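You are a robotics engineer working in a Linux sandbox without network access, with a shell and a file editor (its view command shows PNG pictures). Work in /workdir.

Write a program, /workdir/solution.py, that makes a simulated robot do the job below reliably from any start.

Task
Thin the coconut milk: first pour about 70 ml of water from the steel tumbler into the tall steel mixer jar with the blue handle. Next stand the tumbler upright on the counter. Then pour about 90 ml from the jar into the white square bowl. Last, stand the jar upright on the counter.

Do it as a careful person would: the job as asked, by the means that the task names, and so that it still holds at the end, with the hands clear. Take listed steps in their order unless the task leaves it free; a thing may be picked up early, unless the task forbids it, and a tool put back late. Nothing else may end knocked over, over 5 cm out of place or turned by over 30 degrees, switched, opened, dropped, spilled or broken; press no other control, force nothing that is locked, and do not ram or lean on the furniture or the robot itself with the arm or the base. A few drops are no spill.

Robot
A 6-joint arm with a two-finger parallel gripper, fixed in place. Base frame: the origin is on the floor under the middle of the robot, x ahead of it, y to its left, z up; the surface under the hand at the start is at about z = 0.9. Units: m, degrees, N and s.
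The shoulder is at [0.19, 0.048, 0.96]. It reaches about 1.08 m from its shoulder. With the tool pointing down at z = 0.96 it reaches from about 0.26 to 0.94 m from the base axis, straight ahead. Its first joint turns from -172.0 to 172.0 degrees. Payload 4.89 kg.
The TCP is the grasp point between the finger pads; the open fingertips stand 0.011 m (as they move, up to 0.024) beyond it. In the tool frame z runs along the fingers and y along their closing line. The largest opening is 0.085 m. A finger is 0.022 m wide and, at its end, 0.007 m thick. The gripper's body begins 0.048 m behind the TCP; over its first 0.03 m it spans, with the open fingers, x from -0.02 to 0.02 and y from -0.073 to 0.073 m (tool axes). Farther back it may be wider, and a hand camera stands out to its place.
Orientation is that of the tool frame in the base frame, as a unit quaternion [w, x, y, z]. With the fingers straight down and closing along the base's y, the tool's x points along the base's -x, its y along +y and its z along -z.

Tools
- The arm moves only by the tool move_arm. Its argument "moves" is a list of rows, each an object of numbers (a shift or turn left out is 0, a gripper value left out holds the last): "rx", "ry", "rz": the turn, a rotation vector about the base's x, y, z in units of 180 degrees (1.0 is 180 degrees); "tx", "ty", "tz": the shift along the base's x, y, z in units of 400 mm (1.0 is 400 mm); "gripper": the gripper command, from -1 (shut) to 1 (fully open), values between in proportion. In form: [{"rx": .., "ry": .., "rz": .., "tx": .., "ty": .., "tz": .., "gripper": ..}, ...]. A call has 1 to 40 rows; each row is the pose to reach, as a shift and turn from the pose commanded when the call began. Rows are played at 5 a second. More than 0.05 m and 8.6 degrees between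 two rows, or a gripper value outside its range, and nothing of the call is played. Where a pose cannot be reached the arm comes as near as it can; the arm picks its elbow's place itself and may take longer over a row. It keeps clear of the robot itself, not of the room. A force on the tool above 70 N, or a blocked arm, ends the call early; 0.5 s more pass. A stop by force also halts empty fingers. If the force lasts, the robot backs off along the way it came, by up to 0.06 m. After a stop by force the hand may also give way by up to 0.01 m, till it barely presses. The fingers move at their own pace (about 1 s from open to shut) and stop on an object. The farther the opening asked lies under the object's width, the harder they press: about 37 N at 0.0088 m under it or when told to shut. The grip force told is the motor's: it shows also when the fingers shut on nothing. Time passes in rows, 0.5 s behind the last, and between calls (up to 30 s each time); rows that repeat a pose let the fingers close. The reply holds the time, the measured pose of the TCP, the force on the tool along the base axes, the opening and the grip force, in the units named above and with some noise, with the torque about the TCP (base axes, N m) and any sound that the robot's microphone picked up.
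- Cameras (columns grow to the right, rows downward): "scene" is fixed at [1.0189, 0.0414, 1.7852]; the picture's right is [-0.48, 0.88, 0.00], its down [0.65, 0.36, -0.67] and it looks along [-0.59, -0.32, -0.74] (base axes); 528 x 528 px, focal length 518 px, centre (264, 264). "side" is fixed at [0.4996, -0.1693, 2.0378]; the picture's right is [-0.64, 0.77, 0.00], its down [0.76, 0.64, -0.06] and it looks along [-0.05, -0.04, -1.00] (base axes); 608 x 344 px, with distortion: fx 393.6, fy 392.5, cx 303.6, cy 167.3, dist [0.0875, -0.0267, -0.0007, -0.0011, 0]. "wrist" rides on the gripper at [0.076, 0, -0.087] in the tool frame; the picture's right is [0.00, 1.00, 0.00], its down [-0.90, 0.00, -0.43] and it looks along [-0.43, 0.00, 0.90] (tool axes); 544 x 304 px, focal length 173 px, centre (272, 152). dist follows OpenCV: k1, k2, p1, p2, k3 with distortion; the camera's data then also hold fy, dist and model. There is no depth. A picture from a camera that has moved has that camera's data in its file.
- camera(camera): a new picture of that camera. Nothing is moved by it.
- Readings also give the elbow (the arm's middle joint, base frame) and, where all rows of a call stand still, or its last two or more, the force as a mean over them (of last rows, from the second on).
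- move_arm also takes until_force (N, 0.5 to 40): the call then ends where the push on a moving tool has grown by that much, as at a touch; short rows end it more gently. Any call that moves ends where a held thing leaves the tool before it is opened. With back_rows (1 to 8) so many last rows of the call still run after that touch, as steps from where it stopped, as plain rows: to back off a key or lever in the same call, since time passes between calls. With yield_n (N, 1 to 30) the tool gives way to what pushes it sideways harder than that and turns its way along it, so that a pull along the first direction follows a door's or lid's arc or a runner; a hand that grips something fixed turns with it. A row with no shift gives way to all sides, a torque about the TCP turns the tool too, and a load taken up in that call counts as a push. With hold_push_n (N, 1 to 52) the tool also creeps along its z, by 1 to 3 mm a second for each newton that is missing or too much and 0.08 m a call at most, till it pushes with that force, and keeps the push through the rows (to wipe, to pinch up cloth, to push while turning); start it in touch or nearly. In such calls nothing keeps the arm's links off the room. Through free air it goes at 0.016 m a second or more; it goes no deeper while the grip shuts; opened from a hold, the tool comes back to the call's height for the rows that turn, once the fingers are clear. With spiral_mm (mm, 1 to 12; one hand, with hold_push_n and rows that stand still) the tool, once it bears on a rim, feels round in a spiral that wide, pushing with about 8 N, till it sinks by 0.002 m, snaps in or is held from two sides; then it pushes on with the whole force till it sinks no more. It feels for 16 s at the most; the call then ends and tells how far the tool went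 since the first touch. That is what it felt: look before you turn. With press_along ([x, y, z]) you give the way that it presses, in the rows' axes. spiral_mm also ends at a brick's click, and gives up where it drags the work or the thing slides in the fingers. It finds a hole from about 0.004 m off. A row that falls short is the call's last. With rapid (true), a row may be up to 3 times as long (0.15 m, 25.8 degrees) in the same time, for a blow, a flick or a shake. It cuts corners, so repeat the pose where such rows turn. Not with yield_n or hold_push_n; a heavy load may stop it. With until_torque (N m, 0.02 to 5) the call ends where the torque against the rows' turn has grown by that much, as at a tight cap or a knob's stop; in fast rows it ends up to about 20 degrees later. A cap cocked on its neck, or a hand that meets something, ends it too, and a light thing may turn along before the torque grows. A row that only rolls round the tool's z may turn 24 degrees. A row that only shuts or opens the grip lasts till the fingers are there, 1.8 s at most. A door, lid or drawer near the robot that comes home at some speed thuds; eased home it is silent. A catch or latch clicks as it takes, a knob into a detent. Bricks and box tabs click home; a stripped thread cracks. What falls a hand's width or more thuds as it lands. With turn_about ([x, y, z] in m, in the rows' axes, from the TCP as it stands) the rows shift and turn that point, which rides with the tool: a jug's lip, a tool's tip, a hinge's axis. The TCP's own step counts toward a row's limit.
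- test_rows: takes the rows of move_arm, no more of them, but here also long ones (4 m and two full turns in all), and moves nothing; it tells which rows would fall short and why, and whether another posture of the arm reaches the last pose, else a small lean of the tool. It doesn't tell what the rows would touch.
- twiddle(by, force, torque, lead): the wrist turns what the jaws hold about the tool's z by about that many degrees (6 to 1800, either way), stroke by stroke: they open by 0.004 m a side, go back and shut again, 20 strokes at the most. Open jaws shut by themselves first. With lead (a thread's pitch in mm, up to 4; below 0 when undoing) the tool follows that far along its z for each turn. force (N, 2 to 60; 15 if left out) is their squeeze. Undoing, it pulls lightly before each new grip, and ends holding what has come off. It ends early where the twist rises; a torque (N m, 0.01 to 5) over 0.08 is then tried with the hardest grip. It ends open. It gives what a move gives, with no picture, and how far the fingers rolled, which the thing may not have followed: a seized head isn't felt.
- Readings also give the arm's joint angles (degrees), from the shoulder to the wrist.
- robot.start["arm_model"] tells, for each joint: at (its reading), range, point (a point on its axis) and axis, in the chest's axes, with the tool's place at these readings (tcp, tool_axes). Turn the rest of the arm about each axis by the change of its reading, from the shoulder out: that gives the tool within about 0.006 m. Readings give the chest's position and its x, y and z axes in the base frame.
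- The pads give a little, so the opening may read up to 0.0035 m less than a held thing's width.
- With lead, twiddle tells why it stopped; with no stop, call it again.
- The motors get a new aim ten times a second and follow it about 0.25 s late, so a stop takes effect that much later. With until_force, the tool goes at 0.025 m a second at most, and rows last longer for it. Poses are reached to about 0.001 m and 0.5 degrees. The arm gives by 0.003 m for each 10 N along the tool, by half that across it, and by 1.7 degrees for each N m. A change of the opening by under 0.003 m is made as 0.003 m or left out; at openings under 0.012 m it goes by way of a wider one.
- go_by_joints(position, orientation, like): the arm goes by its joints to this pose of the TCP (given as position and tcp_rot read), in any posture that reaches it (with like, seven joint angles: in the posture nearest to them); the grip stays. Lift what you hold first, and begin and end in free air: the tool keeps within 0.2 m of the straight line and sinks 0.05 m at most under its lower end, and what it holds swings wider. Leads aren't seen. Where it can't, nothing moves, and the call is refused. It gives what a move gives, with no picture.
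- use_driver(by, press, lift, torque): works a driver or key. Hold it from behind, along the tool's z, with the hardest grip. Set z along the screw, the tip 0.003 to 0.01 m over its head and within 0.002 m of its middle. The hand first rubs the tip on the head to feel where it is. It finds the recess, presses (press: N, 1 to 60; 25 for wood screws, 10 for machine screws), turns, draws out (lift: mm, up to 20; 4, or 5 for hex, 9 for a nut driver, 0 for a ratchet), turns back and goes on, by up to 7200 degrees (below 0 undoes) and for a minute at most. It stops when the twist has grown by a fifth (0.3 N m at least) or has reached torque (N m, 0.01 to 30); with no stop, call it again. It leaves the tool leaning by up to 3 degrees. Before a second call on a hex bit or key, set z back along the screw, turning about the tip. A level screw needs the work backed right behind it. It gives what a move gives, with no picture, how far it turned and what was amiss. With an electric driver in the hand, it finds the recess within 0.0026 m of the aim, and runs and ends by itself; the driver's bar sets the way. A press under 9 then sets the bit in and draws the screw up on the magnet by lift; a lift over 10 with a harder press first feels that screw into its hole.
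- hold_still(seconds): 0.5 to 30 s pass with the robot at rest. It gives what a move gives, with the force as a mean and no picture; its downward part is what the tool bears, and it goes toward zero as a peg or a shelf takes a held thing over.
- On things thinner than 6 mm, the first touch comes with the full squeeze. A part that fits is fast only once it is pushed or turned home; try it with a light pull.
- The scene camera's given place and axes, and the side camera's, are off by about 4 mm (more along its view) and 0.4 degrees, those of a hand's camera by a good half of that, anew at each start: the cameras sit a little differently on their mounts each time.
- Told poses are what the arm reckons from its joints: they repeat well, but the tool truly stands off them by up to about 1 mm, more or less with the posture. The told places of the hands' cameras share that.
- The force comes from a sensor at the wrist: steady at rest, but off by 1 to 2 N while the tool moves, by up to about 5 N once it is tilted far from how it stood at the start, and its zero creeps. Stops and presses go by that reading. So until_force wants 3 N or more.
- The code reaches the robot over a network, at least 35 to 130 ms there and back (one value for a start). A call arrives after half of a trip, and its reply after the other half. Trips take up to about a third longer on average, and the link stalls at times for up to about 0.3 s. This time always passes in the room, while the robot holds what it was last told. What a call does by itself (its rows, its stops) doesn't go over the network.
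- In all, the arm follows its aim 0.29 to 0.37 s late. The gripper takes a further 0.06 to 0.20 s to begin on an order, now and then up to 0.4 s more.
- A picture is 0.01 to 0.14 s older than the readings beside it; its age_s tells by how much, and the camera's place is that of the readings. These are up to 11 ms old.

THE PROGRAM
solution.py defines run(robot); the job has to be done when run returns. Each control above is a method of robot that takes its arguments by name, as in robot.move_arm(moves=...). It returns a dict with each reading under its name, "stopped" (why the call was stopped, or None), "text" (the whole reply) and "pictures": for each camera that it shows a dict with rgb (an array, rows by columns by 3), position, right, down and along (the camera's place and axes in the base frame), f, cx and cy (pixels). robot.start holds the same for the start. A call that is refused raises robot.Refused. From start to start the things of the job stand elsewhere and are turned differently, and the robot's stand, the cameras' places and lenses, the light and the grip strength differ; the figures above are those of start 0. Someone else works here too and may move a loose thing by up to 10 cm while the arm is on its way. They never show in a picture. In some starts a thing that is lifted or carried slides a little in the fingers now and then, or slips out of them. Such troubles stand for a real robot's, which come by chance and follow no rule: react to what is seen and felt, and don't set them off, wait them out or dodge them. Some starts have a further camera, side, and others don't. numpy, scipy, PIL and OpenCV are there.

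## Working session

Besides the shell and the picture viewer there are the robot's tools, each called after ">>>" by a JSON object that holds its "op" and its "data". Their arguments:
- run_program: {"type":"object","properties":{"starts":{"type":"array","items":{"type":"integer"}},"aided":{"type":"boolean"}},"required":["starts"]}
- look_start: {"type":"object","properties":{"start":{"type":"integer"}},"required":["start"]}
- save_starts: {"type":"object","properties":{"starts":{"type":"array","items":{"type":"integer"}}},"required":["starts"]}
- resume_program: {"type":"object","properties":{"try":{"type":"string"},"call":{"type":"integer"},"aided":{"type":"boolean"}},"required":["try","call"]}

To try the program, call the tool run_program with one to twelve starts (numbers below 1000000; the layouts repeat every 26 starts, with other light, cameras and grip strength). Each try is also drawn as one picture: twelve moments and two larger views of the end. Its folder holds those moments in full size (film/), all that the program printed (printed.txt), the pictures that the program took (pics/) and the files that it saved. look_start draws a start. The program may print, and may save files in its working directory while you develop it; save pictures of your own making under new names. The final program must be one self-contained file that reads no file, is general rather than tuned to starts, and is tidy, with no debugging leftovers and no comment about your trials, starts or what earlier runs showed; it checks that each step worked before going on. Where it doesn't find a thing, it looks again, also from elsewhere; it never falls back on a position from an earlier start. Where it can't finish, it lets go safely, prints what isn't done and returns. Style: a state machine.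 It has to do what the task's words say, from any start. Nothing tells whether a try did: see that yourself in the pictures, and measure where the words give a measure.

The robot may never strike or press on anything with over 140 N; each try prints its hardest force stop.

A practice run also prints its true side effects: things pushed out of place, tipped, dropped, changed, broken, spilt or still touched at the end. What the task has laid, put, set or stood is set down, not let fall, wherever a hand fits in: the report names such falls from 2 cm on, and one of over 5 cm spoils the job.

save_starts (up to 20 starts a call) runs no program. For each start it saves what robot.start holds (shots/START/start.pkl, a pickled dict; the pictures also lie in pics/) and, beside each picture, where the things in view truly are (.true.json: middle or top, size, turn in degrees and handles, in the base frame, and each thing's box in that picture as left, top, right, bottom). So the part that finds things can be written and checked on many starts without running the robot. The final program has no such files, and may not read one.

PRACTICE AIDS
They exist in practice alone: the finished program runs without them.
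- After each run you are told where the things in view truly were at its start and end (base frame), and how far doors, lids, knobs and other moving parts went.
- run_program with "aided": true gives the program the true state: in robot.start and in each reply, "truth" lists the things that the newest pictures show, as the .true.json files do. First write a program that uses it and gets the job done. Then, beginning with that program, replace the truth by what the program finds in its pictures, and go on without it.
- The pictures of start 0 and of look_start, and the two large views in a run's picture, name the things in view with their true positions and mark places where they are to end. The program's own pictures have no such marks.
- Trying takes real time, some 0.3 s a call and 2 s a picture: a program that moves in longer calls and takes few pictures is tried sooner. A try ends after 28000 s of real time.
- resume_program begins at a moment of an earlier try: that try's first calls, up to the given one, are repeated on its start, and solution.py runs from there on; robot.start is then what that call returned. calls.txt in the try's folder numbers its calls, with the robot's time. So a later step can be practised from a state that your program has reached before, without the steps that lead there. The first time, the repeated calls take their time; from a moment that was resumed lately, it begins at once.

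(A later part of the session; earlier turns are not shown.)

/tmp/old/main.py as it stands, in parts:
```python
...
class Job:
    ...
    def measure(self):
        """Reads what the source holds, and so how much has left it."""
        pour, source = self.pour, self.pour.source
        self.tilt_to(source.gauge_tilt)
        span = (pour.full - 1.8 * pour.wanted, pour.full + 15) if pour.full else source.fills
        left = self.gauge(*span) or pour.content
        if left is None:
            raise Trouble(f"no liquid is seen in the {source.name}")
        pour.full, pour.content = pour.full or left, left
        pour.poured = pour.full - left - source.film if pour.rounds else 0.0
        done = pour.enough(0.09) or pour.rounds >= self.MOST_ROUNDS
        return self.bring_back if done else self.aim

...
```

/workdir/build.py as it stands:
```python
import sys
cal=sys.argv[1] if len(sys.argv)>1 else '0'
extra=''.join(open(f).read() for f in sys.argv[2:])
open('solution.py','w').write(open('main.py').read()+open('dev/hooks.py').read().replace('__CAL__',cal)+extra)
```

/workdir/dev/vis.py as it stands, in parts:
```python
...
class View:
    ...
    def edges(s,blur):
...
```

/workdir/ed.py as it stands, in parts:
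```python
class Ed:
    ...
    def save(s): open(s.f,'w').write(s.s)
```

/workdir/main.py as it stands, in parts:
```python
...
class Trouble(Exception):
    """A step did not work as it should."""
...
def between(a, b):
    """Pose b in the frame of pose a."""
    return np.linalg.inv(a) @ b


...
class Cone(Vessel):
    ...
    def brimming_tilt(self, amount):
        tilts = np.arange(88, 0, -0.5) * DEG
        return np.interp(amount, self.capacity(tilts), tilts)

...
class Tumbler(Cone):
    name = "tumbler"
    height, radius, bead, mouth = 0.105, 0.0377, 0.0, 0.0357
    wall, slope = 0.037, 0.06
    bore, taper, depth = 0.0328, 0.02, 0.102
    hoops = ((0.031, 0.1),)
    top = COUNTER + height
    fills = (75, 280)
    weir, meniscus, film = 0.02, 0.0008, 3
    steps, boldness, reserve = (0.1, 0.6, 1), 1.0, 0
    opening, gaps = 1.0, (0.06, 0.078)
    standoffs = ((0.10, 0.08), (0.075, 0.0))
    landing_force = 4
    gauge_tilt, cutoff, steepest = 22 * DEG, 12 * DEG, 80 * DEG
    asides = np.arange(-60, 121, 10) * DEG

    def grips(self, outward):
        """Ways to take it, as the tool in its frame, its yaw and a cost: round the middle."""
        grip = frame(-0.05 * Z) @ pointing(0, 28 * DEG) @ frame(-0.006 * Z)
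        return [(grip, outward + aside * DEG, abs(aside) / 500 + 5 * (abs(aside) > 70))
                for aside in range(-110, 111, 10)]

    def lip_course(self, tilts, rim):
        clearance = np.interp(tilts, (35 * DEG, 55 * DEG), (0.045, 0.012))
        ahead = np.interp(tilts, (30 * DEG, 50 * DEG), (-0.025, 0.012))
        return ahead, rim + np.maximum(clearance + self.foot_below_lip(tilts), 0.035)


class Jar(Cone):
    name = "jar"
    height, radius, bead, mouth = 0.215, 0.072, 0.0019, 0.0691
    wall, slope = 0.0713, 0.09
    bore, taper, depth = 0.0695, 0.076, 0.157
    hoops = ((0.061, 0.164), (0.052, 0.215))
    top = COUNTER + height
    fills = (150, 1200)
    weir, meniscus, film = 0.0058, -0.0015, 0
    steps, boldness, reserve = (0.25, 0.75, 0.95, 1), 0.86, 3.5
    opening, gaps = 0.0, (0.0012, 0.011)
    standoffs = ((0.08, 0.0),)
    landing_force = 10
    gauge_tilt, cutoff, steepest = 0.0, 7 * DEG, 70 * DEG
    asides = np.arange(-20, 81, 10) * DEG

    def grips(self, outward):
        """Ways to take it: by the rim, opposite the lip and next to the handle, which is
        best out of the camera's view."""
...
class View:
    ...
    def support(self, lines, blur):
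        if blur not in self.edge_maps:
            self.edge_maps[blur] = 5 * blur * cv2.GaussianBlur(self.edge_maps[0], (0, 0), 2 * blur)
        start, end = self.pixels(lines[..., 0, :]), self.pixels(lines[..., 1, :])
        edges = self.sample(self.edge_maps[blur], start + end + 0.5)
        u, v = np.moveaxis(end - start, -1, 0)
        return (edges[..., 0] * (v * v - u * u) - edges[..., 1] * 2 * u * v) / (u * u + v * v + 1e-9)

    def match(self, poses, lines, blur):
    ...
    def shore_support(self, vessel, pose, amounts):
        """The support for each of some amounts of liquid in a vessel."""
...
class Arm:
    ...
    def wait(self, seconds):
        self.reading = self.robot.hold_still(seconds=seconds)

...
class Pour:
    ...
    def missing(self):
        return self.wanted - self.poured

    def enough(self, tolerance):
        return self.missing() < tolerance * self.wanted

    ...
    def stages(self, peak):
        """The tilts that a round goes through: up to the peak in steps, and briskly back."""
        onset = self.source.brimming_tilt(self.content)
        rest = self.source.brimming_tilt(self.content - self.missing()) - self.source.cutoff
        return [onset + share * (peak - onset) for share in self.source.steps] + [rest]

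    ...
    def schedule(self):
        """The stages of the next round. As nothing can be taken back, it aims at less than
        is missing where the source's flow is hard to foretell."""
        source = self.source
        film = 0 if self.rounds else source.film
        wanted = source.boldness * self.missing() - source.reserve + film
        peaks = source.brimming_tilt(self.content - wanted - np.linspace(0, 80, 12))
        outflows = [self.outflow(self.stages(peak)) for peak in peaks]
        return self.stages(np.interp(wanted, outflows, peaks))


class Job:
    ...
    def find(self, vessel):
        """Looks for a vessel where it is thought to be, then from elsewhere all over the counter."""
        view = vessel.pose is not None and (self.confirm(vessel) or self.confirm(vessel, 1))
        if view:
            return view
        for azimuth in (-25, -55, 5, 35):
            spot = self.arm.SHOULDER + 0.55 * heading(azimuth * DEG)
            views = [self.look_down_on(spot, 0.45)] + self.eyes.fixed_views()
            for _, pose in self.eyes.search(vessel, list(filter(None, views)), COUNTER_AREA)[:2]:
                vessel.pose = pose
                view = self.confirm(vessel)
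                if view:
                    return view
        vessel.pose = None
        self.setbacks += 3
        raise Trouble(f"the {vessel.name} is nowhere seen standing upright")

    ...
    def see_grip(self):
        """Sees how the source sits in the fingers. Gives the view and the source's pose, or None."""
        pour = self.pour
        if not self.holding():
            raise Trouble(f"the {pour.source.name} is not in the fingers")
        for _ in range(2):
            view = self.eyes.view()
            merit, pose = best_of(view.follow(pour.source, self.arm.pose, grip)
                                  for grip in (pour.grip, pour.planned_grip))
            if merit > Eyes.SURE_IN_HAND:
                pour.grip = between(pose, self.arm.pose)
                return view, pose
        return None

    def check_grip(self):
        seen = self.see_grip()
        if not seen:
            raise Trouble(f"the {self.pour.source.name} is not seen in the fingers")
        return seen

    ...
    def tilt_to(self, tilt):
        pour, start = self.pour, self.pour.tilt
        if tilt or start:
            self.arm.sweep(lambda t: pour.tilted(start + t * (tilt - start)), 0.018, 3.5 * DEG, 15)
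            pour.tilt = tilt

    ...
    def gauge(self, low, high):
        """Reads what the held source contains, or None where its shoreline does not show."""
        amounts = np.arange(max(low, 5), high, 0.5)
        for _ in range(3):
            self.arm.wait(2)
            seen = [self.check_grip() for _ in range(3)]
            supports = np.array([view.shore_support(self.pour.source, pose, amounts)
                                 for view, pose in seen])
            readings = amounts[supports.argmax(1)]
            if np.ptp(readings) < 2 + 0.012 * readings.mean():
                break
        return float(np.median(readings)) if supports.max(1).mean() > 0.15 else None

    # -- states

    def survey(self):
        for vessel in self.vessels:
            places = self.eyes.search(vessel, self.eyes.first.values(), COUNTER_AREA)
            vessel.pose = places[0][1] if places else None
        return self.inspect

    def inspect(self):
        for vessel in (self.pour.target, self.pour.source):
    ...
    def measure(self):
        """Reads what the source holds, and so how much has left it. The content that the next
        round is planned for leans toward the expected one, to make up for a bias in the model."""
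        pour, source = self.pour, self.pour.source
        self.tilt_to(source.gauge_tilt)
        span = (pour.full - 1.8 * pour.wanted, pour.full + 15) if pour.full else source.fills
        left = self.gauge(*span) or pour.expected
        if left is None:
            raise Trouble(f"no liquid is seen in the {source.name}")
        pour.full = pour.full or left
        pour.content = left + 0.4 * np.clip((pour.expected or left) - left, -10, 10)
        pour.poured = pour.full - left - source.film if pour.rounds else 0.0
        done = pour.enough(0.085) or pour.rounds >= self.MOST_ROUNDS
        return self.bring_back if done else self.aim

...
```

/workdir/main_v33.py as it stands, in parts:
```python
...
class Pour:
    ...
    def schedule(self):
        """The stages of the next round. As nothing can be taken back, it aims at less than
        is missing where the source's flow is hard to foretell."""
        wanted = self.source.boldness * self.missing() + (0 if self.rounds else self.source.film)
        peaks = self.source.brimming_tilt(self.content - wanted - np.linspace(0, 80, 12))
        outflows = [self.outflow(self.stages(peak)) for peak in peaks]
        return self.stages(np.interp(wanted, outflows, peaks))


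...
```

View /workdir/view/a.png

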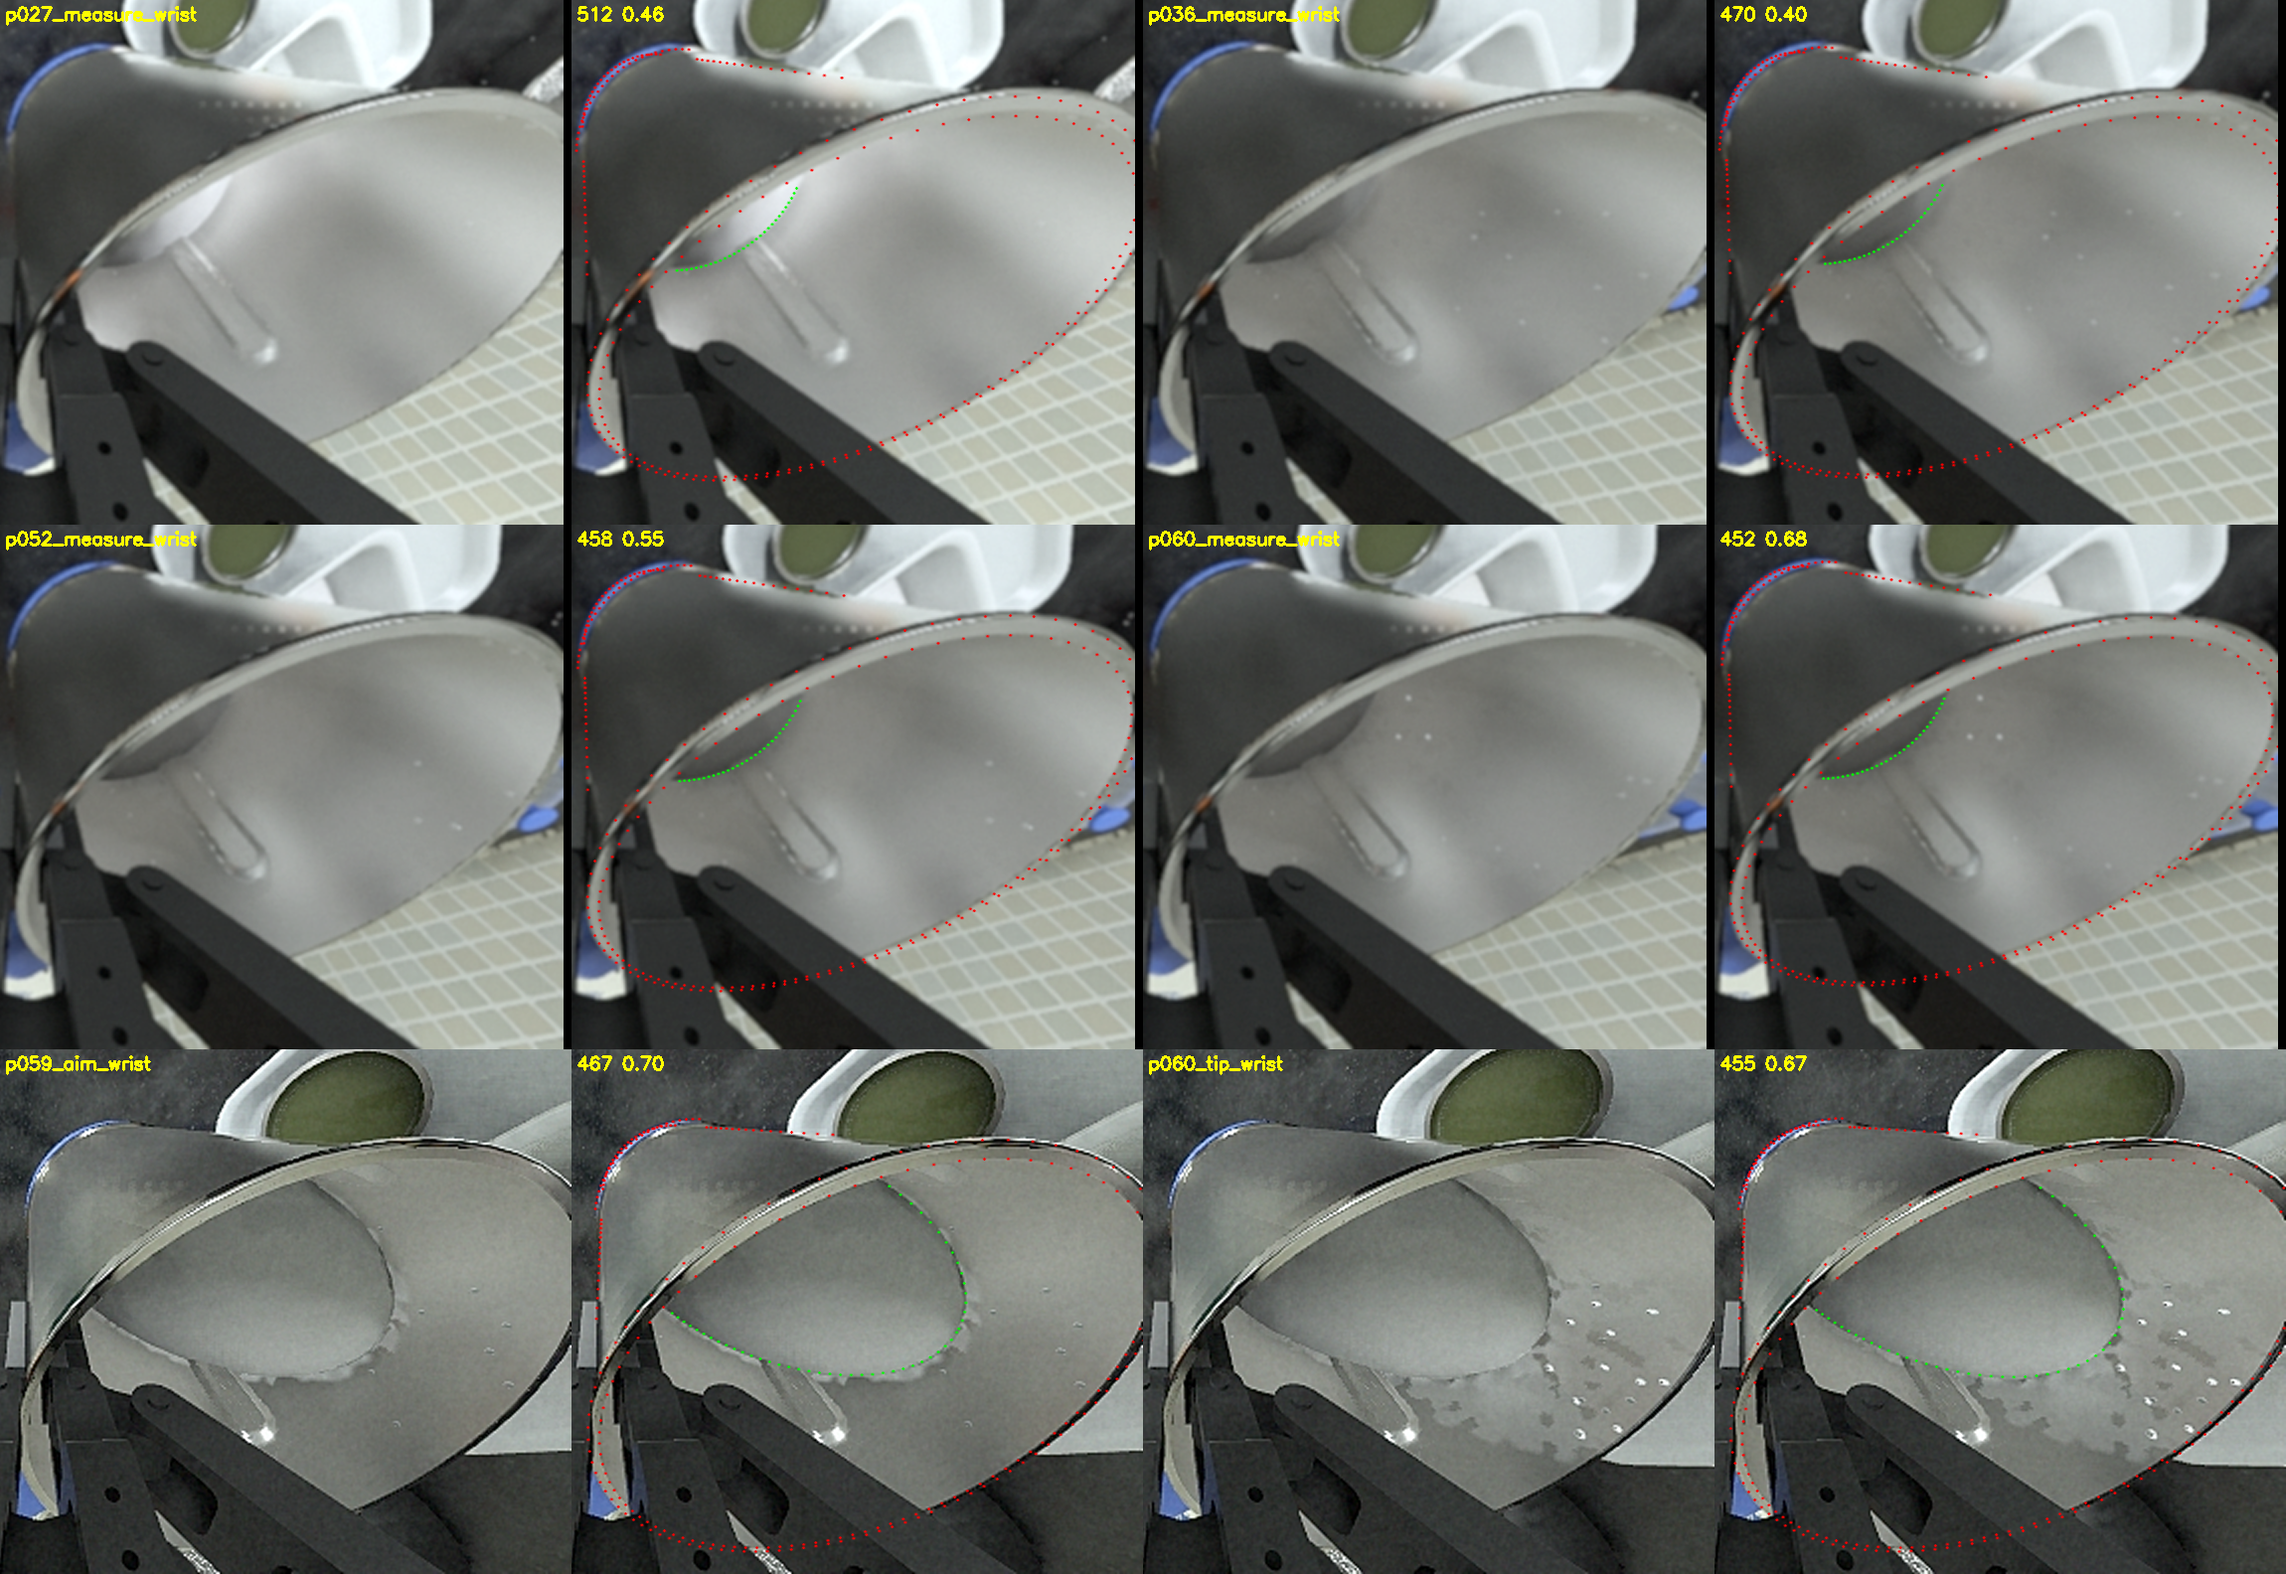

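```bash
cd /workdir && cp main.py main_v36.py && cat > _a.py <<'E'
from ed import Ed
rep=Ed('main.py')
rep('''    steps, boldness, reserve = (0.1, 0.6, 1), 1.0, 0
''','''    steps, boldness, dash = (0.1, 0.6, 1), 1.0, 0
''')
rep('''    steps, boldness, reserve = (0.25, 0.75, 0.95, 1), 0.86, 3.5
''','''    steps, boldness, dash = (0.25, 0.75, 0.95, 1), 0.83, 35
''')
rep('''        source = self.source
        film = 0 if self.rounds else source.film
        wanted = source.boldness * self.missing() - source.reserve + film
        peaks = source.brimming_tilt(self.content - wanted - np.linspace(0, 80, 12))
''','''        wanted = self.source.boldness * self.missing() + (0 if self.rounds else self.source.film)
        peaks = self.source.brimming_tilt(self.content - wanted - np.linspace(0, 80, 12))
''')
rep('''        """The tilts that a round goes through: up to the peak in steps, and briskly back."""
''','''        """The tilts that a round goes through: up to the peak in steps, and briskly back.
        A mere dash is let out in one short dip, which depends less on the exact tilt."""
        steps = self.source.steps if self.missing() > self.source.dash else (1,)
''')
rep('''for share in self.source.steps] + [rest]''','''for share in steps] + [rest]''')
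rep.between('''        """Reads what the source holds, and so how much has left it. The content''','''        return self.bring_back if done''','''        """Reads what the source holds, and so how much has left it."""
        pour, source = self.pour, self.pour.source
        self.tilt_to(source.gauge_tilt)
        span = (pour.full - 1.8 * pour.wanted, pour.full + 15) if pour.full else source.fills
        pour.content = self.gauge(*span) or pour.expected
        if pour.content is None:
            raise Trouble(f"no liquid is seen in the {source.name}")
        pour.full = pour.full or pour.content
        pour.poured = pour.full - pour.content - source.film if pour.rounds else 0.0
        done = pour.enough(0.08) or pour.rounds >= self.MOST_ROUNDS
''')
rep.between('''        amounts = np.arange(max(low, 5), high, 0.5)
''','''
    # -- states''','''        amounts, readings = np.arange(max(low, 5), high, 0.5), []
        for _ in range(3):
            self.arm.wait(2)
            for view, pose in [self.check_grip() for _ in range(3)]:
                supports = view.shore_support(self.pour.source, pose, amounts)
                if supports.max() > 0.15:
                    readings.append(amounts[supports.argmax()])
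            if len(readings) >= 3 and np.ptp(readings[-3:]) < 2 + 0.012 * readings[-1]:
                break
        return float(np.median(readings)) if len(readings) >= 3 else None
''')
rep('''        return (edges[..., 0] * (v * v - u * u) - edges[..., 1] * 2 * u * v) / (u * u + v * v + 1e-9)
''','''        agreement = edges[..., 0] * (v * v - u * u) - edges[..., 1] * 2 * u * v
        return agreement / (u * u + v * v + 1e-9)
''')
rep('"""Looks for a vessel where it is thought to be, then from elsewhere all over the counter."""','"""Looks for a vessel where it is thought to be, then all over the counter."""')
rep('"""Sees how the source sits in the fingers. Gives the view and the source\'s pose, or None."""','"""Sees how the source sits in the fingers. Gives the view and its pose, or None."""')
rep.save()
E
cat ed.py; python3 _a.py; diff main_v36.py main.py; python3 mock.py 0 1 2 | cut -c1-200
```

```text
class Ed:
    def __init__(s,f='main.py'): s.f=f; s.s=open(f).read()
    def __call__(s,a,b):
        assert s.s.count(a)==1,(s.s.count(a),a); s.s=s.s.replace(a,b)
    def between(s,a,z,b):
        assert s.s.count(a)==1,(s.s.count(a),a); i=s.s.index(a); j=s.s.index(z,i+len(a)); s.s=s.s[:i]+b+s.s[j:]
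    def save(s): open(s.f,'w').write(s.s)
227c227
<     steps, boldness, reserve = (0.1, 0.6, 1), 1.0, 0
---
>     steps, boldness, dash = (0.1, 0.6, 1), 1.0, 0
255c255
<     steps, boldness, reserve = (0.25, 0.75, 0.95, 1), 0.86, 3.5
---
>     steps, boldness, dash = (0.25, 0.75, 0.95, 1), 0.83, 35
406c406,407
<         return (edges[..., 0] * (v * v - u * u) - edges[..., 1] * 2 * u * v) / (u * u + v * v + 1e-9)
---
>         agreement = edges[..., 0] * (v * v - u * u) - edges[..., 1] * 2 * u * v
>         return agreement / (u * u + v * v + 1e-9)
816c817,819
<         """The tilts that a round goes through: up to the peak in steps, and briskly back."""
---
>         """The tilts that a round goes through: up to the peak in steps, and briskly back.
>         A mere dash is let out in one short dip, which depends less on the exact tilt."""
>         steps = self.source.steps if self.missing() > self.source.dash else (1,)
819c822
<         return [onset + share * (peak - onset) for share in self.source.steps] + [rest]
---
>         return [onset + share * (peak - onset) for share in steps] + [rest]
831,834c834,835
<         source = self.source
<         film = 0 if self.rounds else source.film
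<         wanted = source.boldness * self.missing() - source.reserve + film
<         peaks = source.brimming_tilt(self.content - wanted - np.linspace(0, 80, 12))
---
>         wanted = self.source.boldness * self.missing() + (0 if self.rounds else self.source.film)
>         peaks = self.source.brimming_tilt(self.content - wanted - np.linspace(0, 80, 12))
914c915
<         """Looks for a vessel where it is thought to be, then from elsewhere all over the counter."""
---
>         """Looks for a vessel where it is thought to be, then all over the counter."""
935c936
<         """Sees how the source sits in the fingers. Gives the view and the source's pose, or None."""
---
>         """Sees how the source sits in the fingers. Gives the view and its pose, or None."""
988c989
<         amounts = np.arange(max(low, 5), high, 0.5)
---
>         amounts, readings = np.arange(max(low, 5), high, 0.5), []
991,995c992,996
<             seen = [self.check_grip() for _ in range(3)]
<             supports = np.array([view.shore_support(self.pour.source, pose, amounts)
<                                  for view, pose in seen])
<             readings = amounts[supports.argmax(1)]
<             if np.ptp(readings) < 2 + 0.012 * readings.mean():
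---
>             for view, pose in [self.check_grip() for _ in range(3)]:
>                 supports = view.shore_support(self.pour.source, pose, amounts)
>                 if supports.max() > 0.15:
>                     readings.append(amounts[supports.argmax()])
>             if len(readings) >= 3 and np.ptp(readings[-3:]) < 2 + 0.012 * readings[-1]:
997c998
<         return float(np.median(readings)) if supports.max(1).mean() > 0.15 else None
---
>         return float(np.median(readings)) if len(readings) >= 3 else None
1074,1075c1075
<         """Reads what the source holds, and so how much has left it. The content that the next
<         round is planned for leans toward the expected one, to make up for a bias in the model."""
---
>         """Reads what the source holds, and so how much has left it."""
1079,1080c1079,1080
<         left = self.gauge(*span) or pour.expected
<         if left is None:
---
>         pour.content = self.gauge(*span) or pour.expected
>         if pour.content is None:
1082,1085c1082,1084
<         pour.full = pour.full or left
<         pour.content = left + 0.4 * np.clip((pour.expected or left) - left, -10, 10)
<         pour.poured = pour.full - left - source.film if pour.rounds else 0.0
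<         done = pour.enough(0.085) or pour.rounds >= self.MOST_ROUNDS
---
>         pour.full = pour.full or pour.content
>         pour.poured = pour.full - pour.content - source.film if pour.rounds else 0.0
>         done = pour.enough(0.08) or pour.rounds >= self.MOST_ROUNDS
0 t 164 calls 56 pics 44 cpu 1.2 ['tumbler az  -20 turn   12 strain 1.52', 'jar az   49 turn   89 strain 0.41'] []
1 t 166 calls 56 pics 44 cpu 1.2 ['tumbler az  -20 turn    5 strain 0.41', 'jar az   60 turn   32 strain 1.10'] []
2 t 170 calls 56 pics 44 cpu 1.2 ['tumbler az   24 turn   18 strain 1.07', 'jar az   49 turn  101 strain 0.41'] []
```

```bash
cd /workdir && python3 build.py 0
```

```text
(no output)
```

>>> {"op": "run_program", "data": {"starts": [130,131,132,134,135,136,137,139,141,142,143,144]}}

```text
start 130: the program ran to its end; ended at 225 s after 102 calls; force stops 0; side effects: none; picture: runs/038_start130/film.png
truly, at the start (base frame, m): steel tumbler middle [0.487, -0.556, 0.953], turned -9.0 degrees; mixer jar middle [0.43, -0.236, 1.008], turned -175.0 degrees; black granite counter top [0.8, -0.35, 0.9], turned -90.0 degrees; square bowl middle [0.741, -0.133, 0.932], turned -79.0 degrees
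truly, at the end (base frame, m): steel tumbler middle [0.487, -0.556, 0.953], turned -9.0 degrees; mixer jar middle [0.431, -0.237, 1.008], turned -176.0 degrees; black granite counter top [0.8, -0.35, 0.9], turned -90.0 degrees; square bowl middle [0.741, -0.133, 0.932], turned -79.0 degrees
truly, parts that move: mixer speed dial turns from 0 (shut) to 105 (open) degrees: -0 at the start, -0 to -0 on the way, -0 at the end
measure tumbler full 164.5 model 164.5 poured 0.0
measure tumbler full 164.5 model 93.5 poured 68.0
Poured about 68 ml from the tumbler into the jar; the tumbler stands upright.
measure jar full 509.5 model 509.5 poured 0.0
measure jar full 509.5 model 424.8 poured 84.8
check_bowl jar full 510.0 model 424.8 poured 85.3
Poured about 85 ml from the jar into the bowl; the jar stands upright.

start 131: the program ran to its end; ended at 248 s after 110 calls; force stops 0; side effects: none; picture: runs/038_start131/film.png
truly, at the start (base frame, m): steel tumbler middle [0.57, -0.71, 0.953], turned 50.0 degrees; mixer jar middle [0.52, -0.414, 1.008], turned -107.0 degrees; black granite counter top [0.85, -0.35, 0.9], turned -90.0 degrees; square bowl middle [0.791, -0.133, 0.932], turned -79.0 degrees
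truly, at the end (base frame, m): steel tumbler middle [0.57, -0.71, 0.953], turned 50.0 degrees; mixer jar middle [0.523, -0.414, 1.008], turned -105.0 degrees; black granite counter top [0.85, -0.35, 0.9], turned -90.0 degrees; square bowl middle [0.791, -0.133, 0.932], turned -79.0 degrees
truly, parts that move: mixer speed dial turns from 0 (shut) to 105 (open) degrees: -0 at the start, -0 to -0 on the way, -0 at the end; socket switch turns from -8 (shut) to 8 (open) degrees: 8 at the start, 8 to 8 on the way, 8 at the end; mixer reset button slides from 0 (shut) to 3 (open) mm: -0 at the start, -0 to -0 on the way, -0 at the end
measure tumbler full 188.0 model 188.0 poured 0.0
measure tumbler full 188.0 model 116.5 poured 68.5
Poured about 68 ml from the tumbler into the jar; the tumbler stands upright.
measure jar full 508.5 model 508.5 poured 0.0
measure jar full 508.5 model 439.0 poured 69.5
measure jar full 508.5 model 423.0 poured 85.5
check_bowl jar full 508.9 model 423.0 poured 85.8
Poured about 86 ml from the jar into the bowl; the jar stands upright.

start 132: the program ran to its end; ended at 259 s after 112 calls; force stops 0; side effects: none; picture: runs/038_start132/film.png
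truly, at the start (base frame, m): steel tumbler middle [0.559, -0.683, 0.953], turned -61.0 degrees; mixer jar middle [0.421, -0.187, 1.008], turned 173.0 degrees; black granite counter top [0.8, -0.35, 0.9], turned -90.0 degrees; square bowl middle [0.741, -0.133, 0.932], turned -78.0 degrees
truly, at the end (base frame, m): steel tumbler middle [0.559, -0.683, 0.953], turned -60.0 degrees; mixer jar middle [0.42, -0.188, 1.008], turned 173.0 degrees; black granite counter top [0.8, -0.35, 0.9], turned -90.0 degrees; square bowl middle [0.741, -0.133, 0.932], turned -78.0 degrees
truly, parts that move: mixer speed dial turns from 0 (shut) to 105 (open) degrees: -0 at the start, -0 to -0 on the way, -0 at the end; mixer reset button slides from 0 (shut) to 3 (open) mm: -0 at the start, -0 to -0 on the way, -0 at the end
measure tumbler full 182.0 model 182.0 poured 0.0
measure tumbler full 182.0 model 108.5 poured 70.5
Poured about 70 ml from the tumbler into the jar; the tumbler stands upright.
measure jar full 512.5 model 512.5 poured 0.0
measure jar full 512.5 model 437.0 poured 75.5
measure jar full 512.5 model 420.0 poured 92.5
check_bowl jar full 516.0 model 420.0 poured 96.0
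Poured about 96 ml from the jar into the bowl; the jar stands upright.

start 134: the program ran to its end; ended at 316 s after 156 calls; force stops 0; side effects: none; picture: runs/038_start134/film.png
truly, at the start (base frame, m): steel tumbler middle [0.547, -0.622, 0.953], turned -70.0 degrees; mixer jar middle [0.46, -0.113, 1.008], turned -142.0 degrees; black granite counter top [0.85, -0.3, 0.9], turned -90.0 degrees; square bowl middle [0.791, -0.083, 0.932], turned -79.0 degrees
truly, at the end (base frame, m): steel tumbler middle [0.545, -0.621, 0.953], turned -57.0 degrees; mixer jar middle [0.457, -0.112, 1.008], turned -147.0 degrees; black granite counter top [0.85, -0.3, 0.9], turned -90.0 degrees; square bowl middle [0.791, -0.083, 0.932], turned -79.0 degrees
truly, parts that move: mixer speed dial turns from 0 (shut) to 105 (open) degrees: -0 at the start, -0 to -0 on the way, -0 at the end; mixer reset button slides from 0 (shut) to 3 (open) mm: -0 at the start, -0 to -0 on the way, -0 at the end
Setback in 'lift': the tumbler has slid in the fingers.
Setback in 'lift': the tumbler has slid in the fingers.
measure tumbler full 158.5 model 158.5 poured 0.0
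measure tumbler full 158.5 model 83.0 poured 72.5
Poured about 72 ml from the tumbler into the jar; the tumbler stands upright.
measure jar full 506.0 model 506.0 poured 0.0
measure jar full 506.0 model 418.5 poured 87.5
check_bowl jar full 506.0 model 418.5 poured 87.5
Poured about 88 ml from the jar into the bowl; the jar stands upright.

start 135: the program ran to its end; ended at 251 s after 112 calls; force stops 0; side effects: none; picture: runs/038_start135/film.png
truly, at the start (base frame, m): steel tumbler middle [0.423, -0.706, 0.953], turned 38.0 degrees; mixer jar middle [0.426, -0.103, 1.008], turned -160.0 degrees; black granite counter top [0.8, -0.3, 0.9], turned -90.0 degrees; square bowl middle [0.741, -0.083, 0.932], turned -79.0 degrees
truly, at the end (base frame, m): steel tumbler middle [0.422, -0.706, 0.953], turned 38.0 degrees; mixer jar middle [0.426, -0.105, 1.008], turned -159.0 degrees; black granite counter top [0.8, -0.3, 0.9], turned -90.0 degrees; square bowl middle [0.741, -0.083, 0.932], turned -79.0 degrees
truly, parts that move: socket switch turns from -8 (shut) to 8 (open) degrees: 8 at the start, 8 to 8 on the way, 8 at the end
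measure tumbler full 155.0 model 155.0 poured 0.0
measure tumbler full 155.0 model 80.0 poured 72.0
Poured about 72 ml from the tumbler into the jar; the tumbler stands upright.
measure jar full 506.0 model 506.0 poured 0.0
measure jar full 506.0 model 427.5 poured 78.5
measure jar full 506.0 model 414.0 poured 92.0
check_bowl jar full 511.2 model 414.0 poured 97.2
Poured about 97 ml from the jar into the bowl; the jar stands upright.

start 136: the program ran to its end; ended at 294 s after 127 calls; force stops 0; side effects: none; picture: runs/038_start136/film.png
truly, at the start (base frame, m): steel tumbler middle [0.581, -0.625, 0.953], turned -23.0 degrees; mixer jar middle [0.627, -0.414, 1.008], turned 53.0 degrees; black granite counter top [0.9, -0.3, 0.9], turned -90.0 degrees; square bowl middle [0.841, -0.083, 0.932], turned -79.0 degrees
truly, at the end (base frame, m): steel tumbler middle [0.581, -0.625, 0.953], turned -24.0 degrees; mixer jar middle [0.627, -0.414, 1.008], turned 55.0 degrees; black granite counter top [0.9, -0.3, 0.9], turned -90.0 degrees; square bowl middle [0.841, -0.083, 0.932], turned -79.0 degrees
truly, parts that move: mixer speed dial turns from 0 (shut) to 105 (open) degrees: -0 at the start, -0 to -0 on the way, -0 at the end
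measure tumbler full 179.0 model 179.0 poured 0.0
measure tumbler full 179.0 model 105.5 poured 70.5
Poured about 70 ml from the tumbler into the jar; the tumbler stands upright.
measure jar full 515.5 model 515.5 poured 0.0
measure jar full 515.5 model 454.5 poured 61.0
measure jar full 515.5 model 436.0 poured 79.5
measure jar full 515.5 model 417.0 poured 98.5
check_bowl jar full 511.3 model 417.0 poured 94.3
Poured about 94 ml from the jar into the bowl; the jar stands upright.

start 137: the program ran to its end; ended at 222 s after 100 calls; force stops 0; side effects: none; picture: runs/038_start137/film.png
truly, at the start (base frame, m): steel tumbler middle [0.584, -0.513, 0.953], turned -73.0 degrees; mixer jar middle [0.45, -0.342, 1.008], turned 0.0 degrees; black granite counter top [0.8, -0.35, 0.9], turned -90.0 degrees; square bowl middle [0.741, -0.133, 0.932], turned -79.0 degrees
truly, at the end (base frame, m): steel tumbler middle [0.581, -0.514, 0.953], turned -80.0 degrees; mixer jar middle [0.449, -0.343, 1.008], turned -4.0 degrees; black granite counter top [0.8, -0.35, 0.9], turned -90.0 degrees; square bowl middle [0.741, -0.133, 0.932], turned -79.0 degrees
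truly, parts that move: mixer speed dial turns from 0 (shut) to 105 (open) degrees: -0 at the start, -0 to -0 on the way, -0 at the end; top right counter unit drawer slides from 0 (shut) to 475 (open) mm: 0 at the start, 0 to 0 on the way, 0 at the end; mixer reset button slides from 0 (shut) to 3 (open) mm: -0 at the start, -0 to -0 on the way, -0 at the end
measure tumbler full 149.5 model 149.5 poured 0.0
measure tumbler full 149.5 model 71.5 poured 75.0
Poured about 75 ml from the tumbler into the jar; the tumbler stands upright.
measure jar full 515.0 model 515.0 poured 0.0
measure jar full 515.0 model 426.0 poured 89.0
check_bowl jar full 506.9 model 426.0 poured 81.0
Poured about 81 ml from the jar into the bowl; the jar stands upright.

start 139: the program ran to its end; ended at 302 s after 128 calls; force stops 0; side effects: none; picture: runs/038_start139/film.png
truly, at the start (base frame, m): steel tumbler middle [0.382, -0.602, 0.953], turned 53.0 degrees; mixer jar middle [0.518, -0.331, 1.008], turned 94.0 degrees; black granite counter top [0.8, -0.35, 0.9], turned -90.0 degrees; square bowl middle [0.741, -0.133, 0.932], turned -79.0 degrees
truly, at the end (base frame, m): steel tumbler middle [0.381, -0.602, 0.953], turned 53.0 degrees; mixer jar middle [0.515, -0.333, 1.008], turned 99.0 degrees; black granite counter top [0.8, -0.35, 0.9], turned -90.0 degrees; square bowl middle [0.741, -0.133, 0.932], turned -79.0 degrees
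truly, parts that move: top right counter unit drawer slides from 0 (shut) to 475 (open) mm: 0 at the start, 0 to 0 on the way, 0 at the end
measure tumbler full 191.5 model 191.5 poured 0.0
measure tumbler full 191.5 model 120.5 poured 68.0
Poured about 68 ml from the tumbler into the jar; the tumbler stands upright.
measure jar full 513.0 model 513.0 poured 0.0
measure jar full 513.0 model 443.0 poured 70.0
measure jar full 513.0 model 426.5 poured 86.5
check_bowl jar full 517.2 model 426.5 poured 90.7
Poured about 91 ml from the jar into the bowl; the jar stands upright.

start 141: the program ran to its end; ended at 242 s after 112 calls; force stops 0; side effects: none; picture: runs/038_start141/film.png
truly, at the start (base frame, m): steel tumbler middle [0.577, -0.578, 0.953], turned 34.0 degrees; mixer jar middle [0.466, -0.255, 1.008], turned -89.0 degrees; black granite counter top [0.8, -0.3, 0.9], turned -90.0 degrees; square bowl middle [0.741, -0.083, 0.932], turned -79.0 degrees
truly, at the end (base frame, m): steel tumbler middle [0.577, -0.578, 0.953], turned 34.0 degrees; mixer jar middle [0.467, -0.255, 1.008], turned -87.0 degrees; black granite counter top [0.8, -0.3, 0.9], turned -90.0 degrees; square bowl middle [0.741, -0.083, 0.932], turned -79.0 degrees
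truly, parts that move: mixer speed dial turns from 0 (shut) to 105 (open) degrees: -0 at the start, -0 to -0 on the way, -0 at the end; mixer reset button slides from 0 (shut) to 3 (open) mm: -0 at the start, -0 to -0 on the way, -0 at the end
measure tumbler full 164.5 model 164.5 poured 0.0
measure tumbler full 164.5 model 89.0 poured 72.5
Poured about 72 ml from the tumbler into the jar; the tumbler stands upright.
measure jar full 508.5 model 508.5 poured 0.0
measure jar full 508.5 model 432.5 poured 76.0
measure jar full 508.5 model 416.5 poured 92.0
check_bowl jar full 510.6 model 416.5 poured 94.1
Poured about 94 ml from the jar into the bowl; the jar stands upright.

start 142: the program ran to its end; ended at 238 s after 112 calls; force stops 0; side effects: none; picture: runs/038_start142/film.png
truly, at the start (base frame, m): steel tumbler middle [0.348, -0.563, 0.953], turned 17.0 degrees; mixer jar middle [0.463, -0.264, 1.008], turned 99.0 degrees; black granite counter top [0.8, -0.35, 0.9], turned -90.0 degrees; square bowl middle [0.741, -0.133, 0.932], turned -79.0 degrees
truly, at the end (base frame, m): steel tumbler middle [0.348, -0.563, 0.953], turned 17.0 degrees; mixer jar middle [0.462, -0.263, 1.008], turned 104.0 degrees; black granite counter top [0.8, -0.35, 0.9], turned -90.0 degrees; square bowl middle [0.741, -0.133, 0.932], turned -79.0 degrees
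truly, parts that move: top right counter unit drawer slides from 0 (shut) to 475 (open) mm: 0 at the start, 0 to 0 on the way, 0 at the end
measure tumbler full 162.5 model 162.5 poured 0.0
measure tumbler full 162.5 model 88.0 poured 71.5
Poured about 72 ml from the tumbler into the jar; the tumbler stands upright.
measure jar full 521.5 model 521.5 poured 0.0
measure jar full 521.5 model 442.0 poured 79.5
measure jar full 521.5 model 438.5 poured 83.0
check_bowl jar full 518.4 model 438.5 poured 79.8
Poured about 80 ml from the jar into the bowl; the jar stands upright.

start 143: the program ran to its end; ended at 356 s after 149 calls; force stops 0; side effects: none; picture: runs/038_start143/film.png
truly, at the start (base frame, m): steel tumbler middle [0.617, -0.794, 0.953], turned -27.0 degrees; mixer jar middle [0.582, -0.471, 1.008], turned -1.0 degrees; black granite counter top [0.85, -0.4, 0.9], turned -90.0 degrees; square bowl middle [0.791, -0.183, 0.932], turned -79.0 degrees
truly, at the end (base frame, m): steel tumbler middle [0.616, -0.794, 0.953], turned -28.0 degrees; mixer jar middle [0.578, -0.473, 1.008], turned 7.0 degrees; black granite counter top [0.85, -0.4, 0.9], turned -90.0 degrees; square bowl middle [0.791, -0.183, 0.932], turned -79.0 degrees
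truly, parts that move: mixer speed dial turns from 0 (shut) to 105 (open) degrees: -0 at the start, -0 to -0 on the way, -0 at the end; socket switch turns from -8 (shut) to 8 (open) degrees: 8 at the start, 8 to 8 on the way, 8 at the end
measure tumbler full 172.5 model 172.5 poured 0.0
measure tumbler full 172.5 model 97.5 poured 72.0
Poured about 72 ml from the tumbler into the jar; the tumbler stands upright.
measure jar full 514.5 model 514.5 poured 0.0
measure jar full 514.5 model 450.5 poured 64.0
Setback in 'aim': the jar has slid in the fingers.
check_bowl jar full 509.2 model 450.5 poured 58.8
measure jar full 509.2 model 423.2 poured 86.0
check_bowl jar full 512.8 model 423.2 poured 89.5
Poured about 90 ml from the jar into the bowl; the jar stands upright.

start 144: the program ran to its end; ended at 391 s after 191 calls; force stops 0; side effects: none; picture: runs/038_start144/film.png
truly, at the start (base frame, m): steel tumbler middle [0.4, -0.626, 0.953], turned 24.0 degrees; mixer jar middle [0.449, -0.116, 1.008], turned 101.0 degrees; black granite counter top [0.8, -0.3, 0.9], turned -90.0 degrees; square bowl middle [0.741, -0.083, 0.932], turned -79.0 degrees
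truly, at the end (base frame, m): steel tumbler middle [0.399, -0.627, 0.953], turned 23.0 degrees; mixer jar middle [0.415, -0.103, 1.008], turned 127.0 degrees; black granite counter top [0.8, -0.3, 0.9], turned -90.0 degrees; square bowl middle [0.741, -0.083, 0.932], turned -79.0 degrees
truly, parts that move: top right counter unit drawer slides from 0 (shut) to 475 (open) mm: 0 at the start, 0 to 0 on the way, 0 at the end
measure tumbler full 204.5 model 204.5 poured 0.0
measure tumbler full 204.5 model 131.0 poured 70.5
Setback in 'bring_back': the arm fell short of its goal.
Setback in 'bring_back': the arm fell short of its goal.
Setback in 'bring_back': the arm fell short of its goal.
Setback in 'bring_back': the arm fell short of its goal.
Poured about 70 ml from the tumbler into the jar; the tumbler stands upright.
Setback in 'lift': the jar has slid in the fingers.
measure jar full 511.5 model 511.5 poured 0.0
measure jar full 511.5 model 436.0 poured 75.5
Setback in 'aim': the jar has slid in the fingers.
check_bowl jar full 513.6 model 436.0 poured 77.6
Setback in 'lift': the jar has slid in the fingers.
check_bowl jar full 513.5 model 436.0 poured 77.5
measure jar full 513.5 model 422.0 poured 91.5
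check_bowl jar full 514.9 model 422.0 poured 92.9
Poured about 93 ml from the jar into the bowl; the jar stands upright.
```

```bash
cd /workdir && grep -v SLOW runs/038_start144/log.txt | awk '$1<170' | cut -c1-230 | awk '!(/follow/ && $3==last){print} {last=$3}' | tail -n +14; sed -n 38,62p runs/038_start144/calls.txt | tr '\n' ';'
```

```text
  38.4 lift           #6 follow sup 0.86 d [ 0.7 -0.3 -0.6] [0.27 0.04 0.01] tilt 0.27 gap 0.0673 21.8 F [0.8, 0.8, -2.7]
  38.4 lift           done cpu 2.0 
  46.4 carry          #7 follow sup 0.73 d [11.4  0.8 -4.5] [ 0.03  9.19 -0.06] tilt 9.19 gap 0.0673 21.7 F [0.6, 0.1, -1.2]
  46.4 carry          search jar [(0.59, [0.453, -0.142]), (0.57, [0.453, -0.141])]
  46.4 carry          done cpu 2.2 
  53.1 measure        #9 follow sup 0.84 d [-0.1 -0.5 -0.4] [-0.23  0.1  -0.  ] tilt 22.11 gap 0.0673 21.5 F [0.4, 1.0, -1.8]
  53.1 measure        #10 follow sup 0.86 d [-0. -0. -0.] [ 0.01  0.01 -0.  ] tilt 22.11 gap 0.0673 21.5 F [0.4, 1.0, -1.8]
  53.1 measure        #11 follow sup 0.86 d [-0.  0.  0.] [-0.01 -0.01 -0.  ] tilt 22.11 gap 0.0673 21.5 F [0.4, 1.0, -1.8]
  53.1 measure        #9 shore tumbler 204.5 ml sup 1.02
  53.1 measure        #10 shore tumbler 204.5 ml sup 1.02
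  53.1 measure        #11 shore tumbler 204.5 ml sup 1.02
  53.1 measure        done cpu 5.4 full 204.5 model 204.5 poured 0.0
  61.0 aim            #12 follow sup 0.79 d [0.2 0.5 0.1] [ 0.18 -0.3  -0.  ] tilt 39.18 gap 0.0673 21.4 F [-0.1, 0.8, -1.8]
  61.0 aim            #12 misses free 0.33 sup 1.25 [-0.004  0.003  0.   ]
  64.0 aim            done cpu 1.9 
  64.0 tip            schedule content 204.5 missing 70.0 from 39.5 brim 46.5 [48.16 56.58 63.32 47.52]
  66.1 tip            #13 follow sup 0.82 d [ 0.8 -0.   0. ] [0.29 0.48 0.  ] tilt 48.64 gap 0.0673 21.7 F [-0.4, 1.0, -2.2]
  68.9 tip            #14 follow sup 0.83 d [-0.1 -0.  -0.1] [ 0.21  0.01 -0.  ] tilt 56.32 gap 0.0673 21.5 F [0.5, 0.7, -1.9]
  74.2 tip            done cpu 1.9 full 204.5 model 131.5 poured 0.0
  79.6 measure        #15 follow sup 0.84 d [ 0.2 -0.3  0.3] [ 0.21  0.42 -0.  ] tilt 22.42 gap 0.0673 21.8 F [0.3, 1.0, -0.7]
  79.6 measure        #16 follow sup 0.84 d [-0.  0.  0.] [-0.  0. -0.] tilt 22.42 gap 0.0673 21.8 F [0.3, 1.0, -0.7]
  79.6 measure        #17 follow sup 0.85 d [ 0.  0. -0.] [0.02 0.   0.  ] tilt 22.42 gap 0.0673 21.8 F [0.3, 1.0, -0.7]
  79.6 measure        #15 shore tumbler 131.0 ml sup 0.95
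  79.6 measure        #16 shore tumbler 131.0 ml sup 0.95
  79.6 measure        #17 shore tumbler 131.0 ml sup 0.96
  79.6 measure        done cpu 5.3 full 204.5 model 131.0 poured 70.5
  87.0 bring_back     TROUBLE the arm fell short of its goal
  87.0 recover        done cpu 0.0 
  88.4 bring_back     TROUBLE the arm fell short of its goal
  88.4 recover        done cpu 0.0 
  89.6 bring_back     TROUBLE the arm fell short of its goal
  89.6 recover        done cpu 0.0 
  90.9 bring_back     TROUBLE the arm fell short of its goal
  90.9 recover        done cpu 0.0 
  96.8 bring_back     done cpu 0.0 
  96.8 set_down       #18 follow sup 0.85 d [-0.5 -0.6  0.1] [ 0.14 -0.14 -0.  ] tilt 0.20 gap 0.0673 22.0 F [1.2, 1.6, -0.8]
 103.8 set_down       done cpu 1.3 landed dz 0.3 F [1.1, 0.9, 1.4]
 109.0 release        done cpu 0.0 
 109.0 check_standing #19 sight tumbler moved 1.1 sup 0.73 [ 0.4001 -0.6284  1.005 ] mount [ 1.6094 -2.1745  6.4149] [0. 0. 0.]
 109.0 check_standing done cpu 0.5 
 109.0 review         done cpu 0.0 
 115.1 inspect        #20 sight bowl moved 13.6 sup 0.46 [ 0.7406 -0.0839  0.958 ] mount [ 1.6263 -2.1336  6.3227] [0. 0. 0.]
 119.6 inspect        #21 sight jar moved 2.8 sup 0.76 [ 0.4537 -0.1404  1.115 ] mount [ 1.7498 -2.7778  6.7757] [0. 0. 0.]
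 119.6 inspect        done cpu 1.2 
 119.6 plan           done cpu 0.2 az 413 yaw 326
 124.4 reach          #22 sight jar moved 2.2 sup 0.61 [ 0.4524 -0.1386  1.115 ] mount [ 1.724  -2.6721  6.9355] [0. 0. 0.]
 126.9 reach          #23 sight jar moved 0.2 sup 0.31 [ 0.4526 -0.1387  1.115 ] mount [ 1.7535 -2.5515  6.7018] [0. 0. 0.]
 126.9 reach          done cpu 1.4 
 129.3 grasp          done cpu 0.0 
 132.9 lift           #24 follow sup 0.39 d [  1.5   2.6 -55.3] [-0.54  8.65 -1.23] tilt 8.67 gap 0.0033 18.5 F [0.3, 0.0, -8.8]
 132.9 lift           TROUBLE the jar has slid in the fingers
 132.9 recover        done cpu 0.0 
 132.9 bring_back     done cpu 0.0 
 132.9 set_down       #25 follow sup 0.59 d [ 0.3  0.  -0.1] [-0.03 -0.04  0.91] tilt 8.63 gap 0.0033 18.5 F [0.3, 0.0, -8.8]
 138.8 set_down       done cpu 1.5 landed dz 13.6 F [-0.6, 1.7, -4.6]
 142.7 release        done cpu 0.0 
 142.7 check_standing #26 sight jar moved 28.1 sup 0.55 [ 0.4301 -0.1218  1.115 ] mount [ 1.6679 -2.6926  6.9844] [0. 0. 0.]
 146.0 check_standing #27 sight jar moved 1.8 sup 0.77 [ 0.4311 -0.1233  1.115 ] mount [ 1.6421 -2.6974  7.2676] [0. 0. 0.]
 146.0 check_standing done cpu 2.2 
 146.0 review         done cpu 0.0 
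 151.1 inspect        #28 sight bowl moved 0.3 sup 0.53 [ 0.7409 -0.0837  0.958 ] mount [ 1.6419 -2.6561  7.1467] [0. 0. 0.]
 156.3 inspect        #29 sight jar moved 0.1 sup 0.78 [ 0.4311 -0.1234  1.115 ] mount [ 1.6421 -2.7061  7.3094] [0. 0. 0.]
 156.3 inspect        done cpu 2.2 
 156.3 plan           done cpu 0.4 az 413 yaw 332
 161.0 reach          #30 sight jar moved 2.6 sup 0.57 [ 0.4294 -0.1215  1.115 ] mount [ 1.6155 -2.5791  7.3703] [0. 0. 0.]
 163.7 reach          #31 sight jar moved 0.5 sup 0.31 [ 0.4296 -0.1211  1.115 ] mount [ 1.6308 -2.4921  7.2265] [0. 0. 0.]
 163.7 reach          done cpu 2.2 
 166.9 grasp          done cpu 0.0 
38 79.7 s camera;39 81.2 s camera;40 83.6 s camera;41 87.0 s move_arm;42 88.4 s move_arm;43 89.6 s move_arm;44 90.9 s move_arm;45 96.8 s move_arm;46 96.9 s camera;47 101.9 s move_arm;48 103.8 s move_arm;49 105.3 s move_arm;50 107.1 s move_arm;51 109.0 s move_arm;52 109.0 s camera;53 109.6 s test_rows;54 115.1 s move_arm;55 115.2 s camera;56 115.9 s test_rows;57 119.6 s move_arm;58 119.7 s camera;59 120.4 s test_rows;60 122.7 s move_arm;61 124.4 s move_arm;62 124.5 s camera;
```

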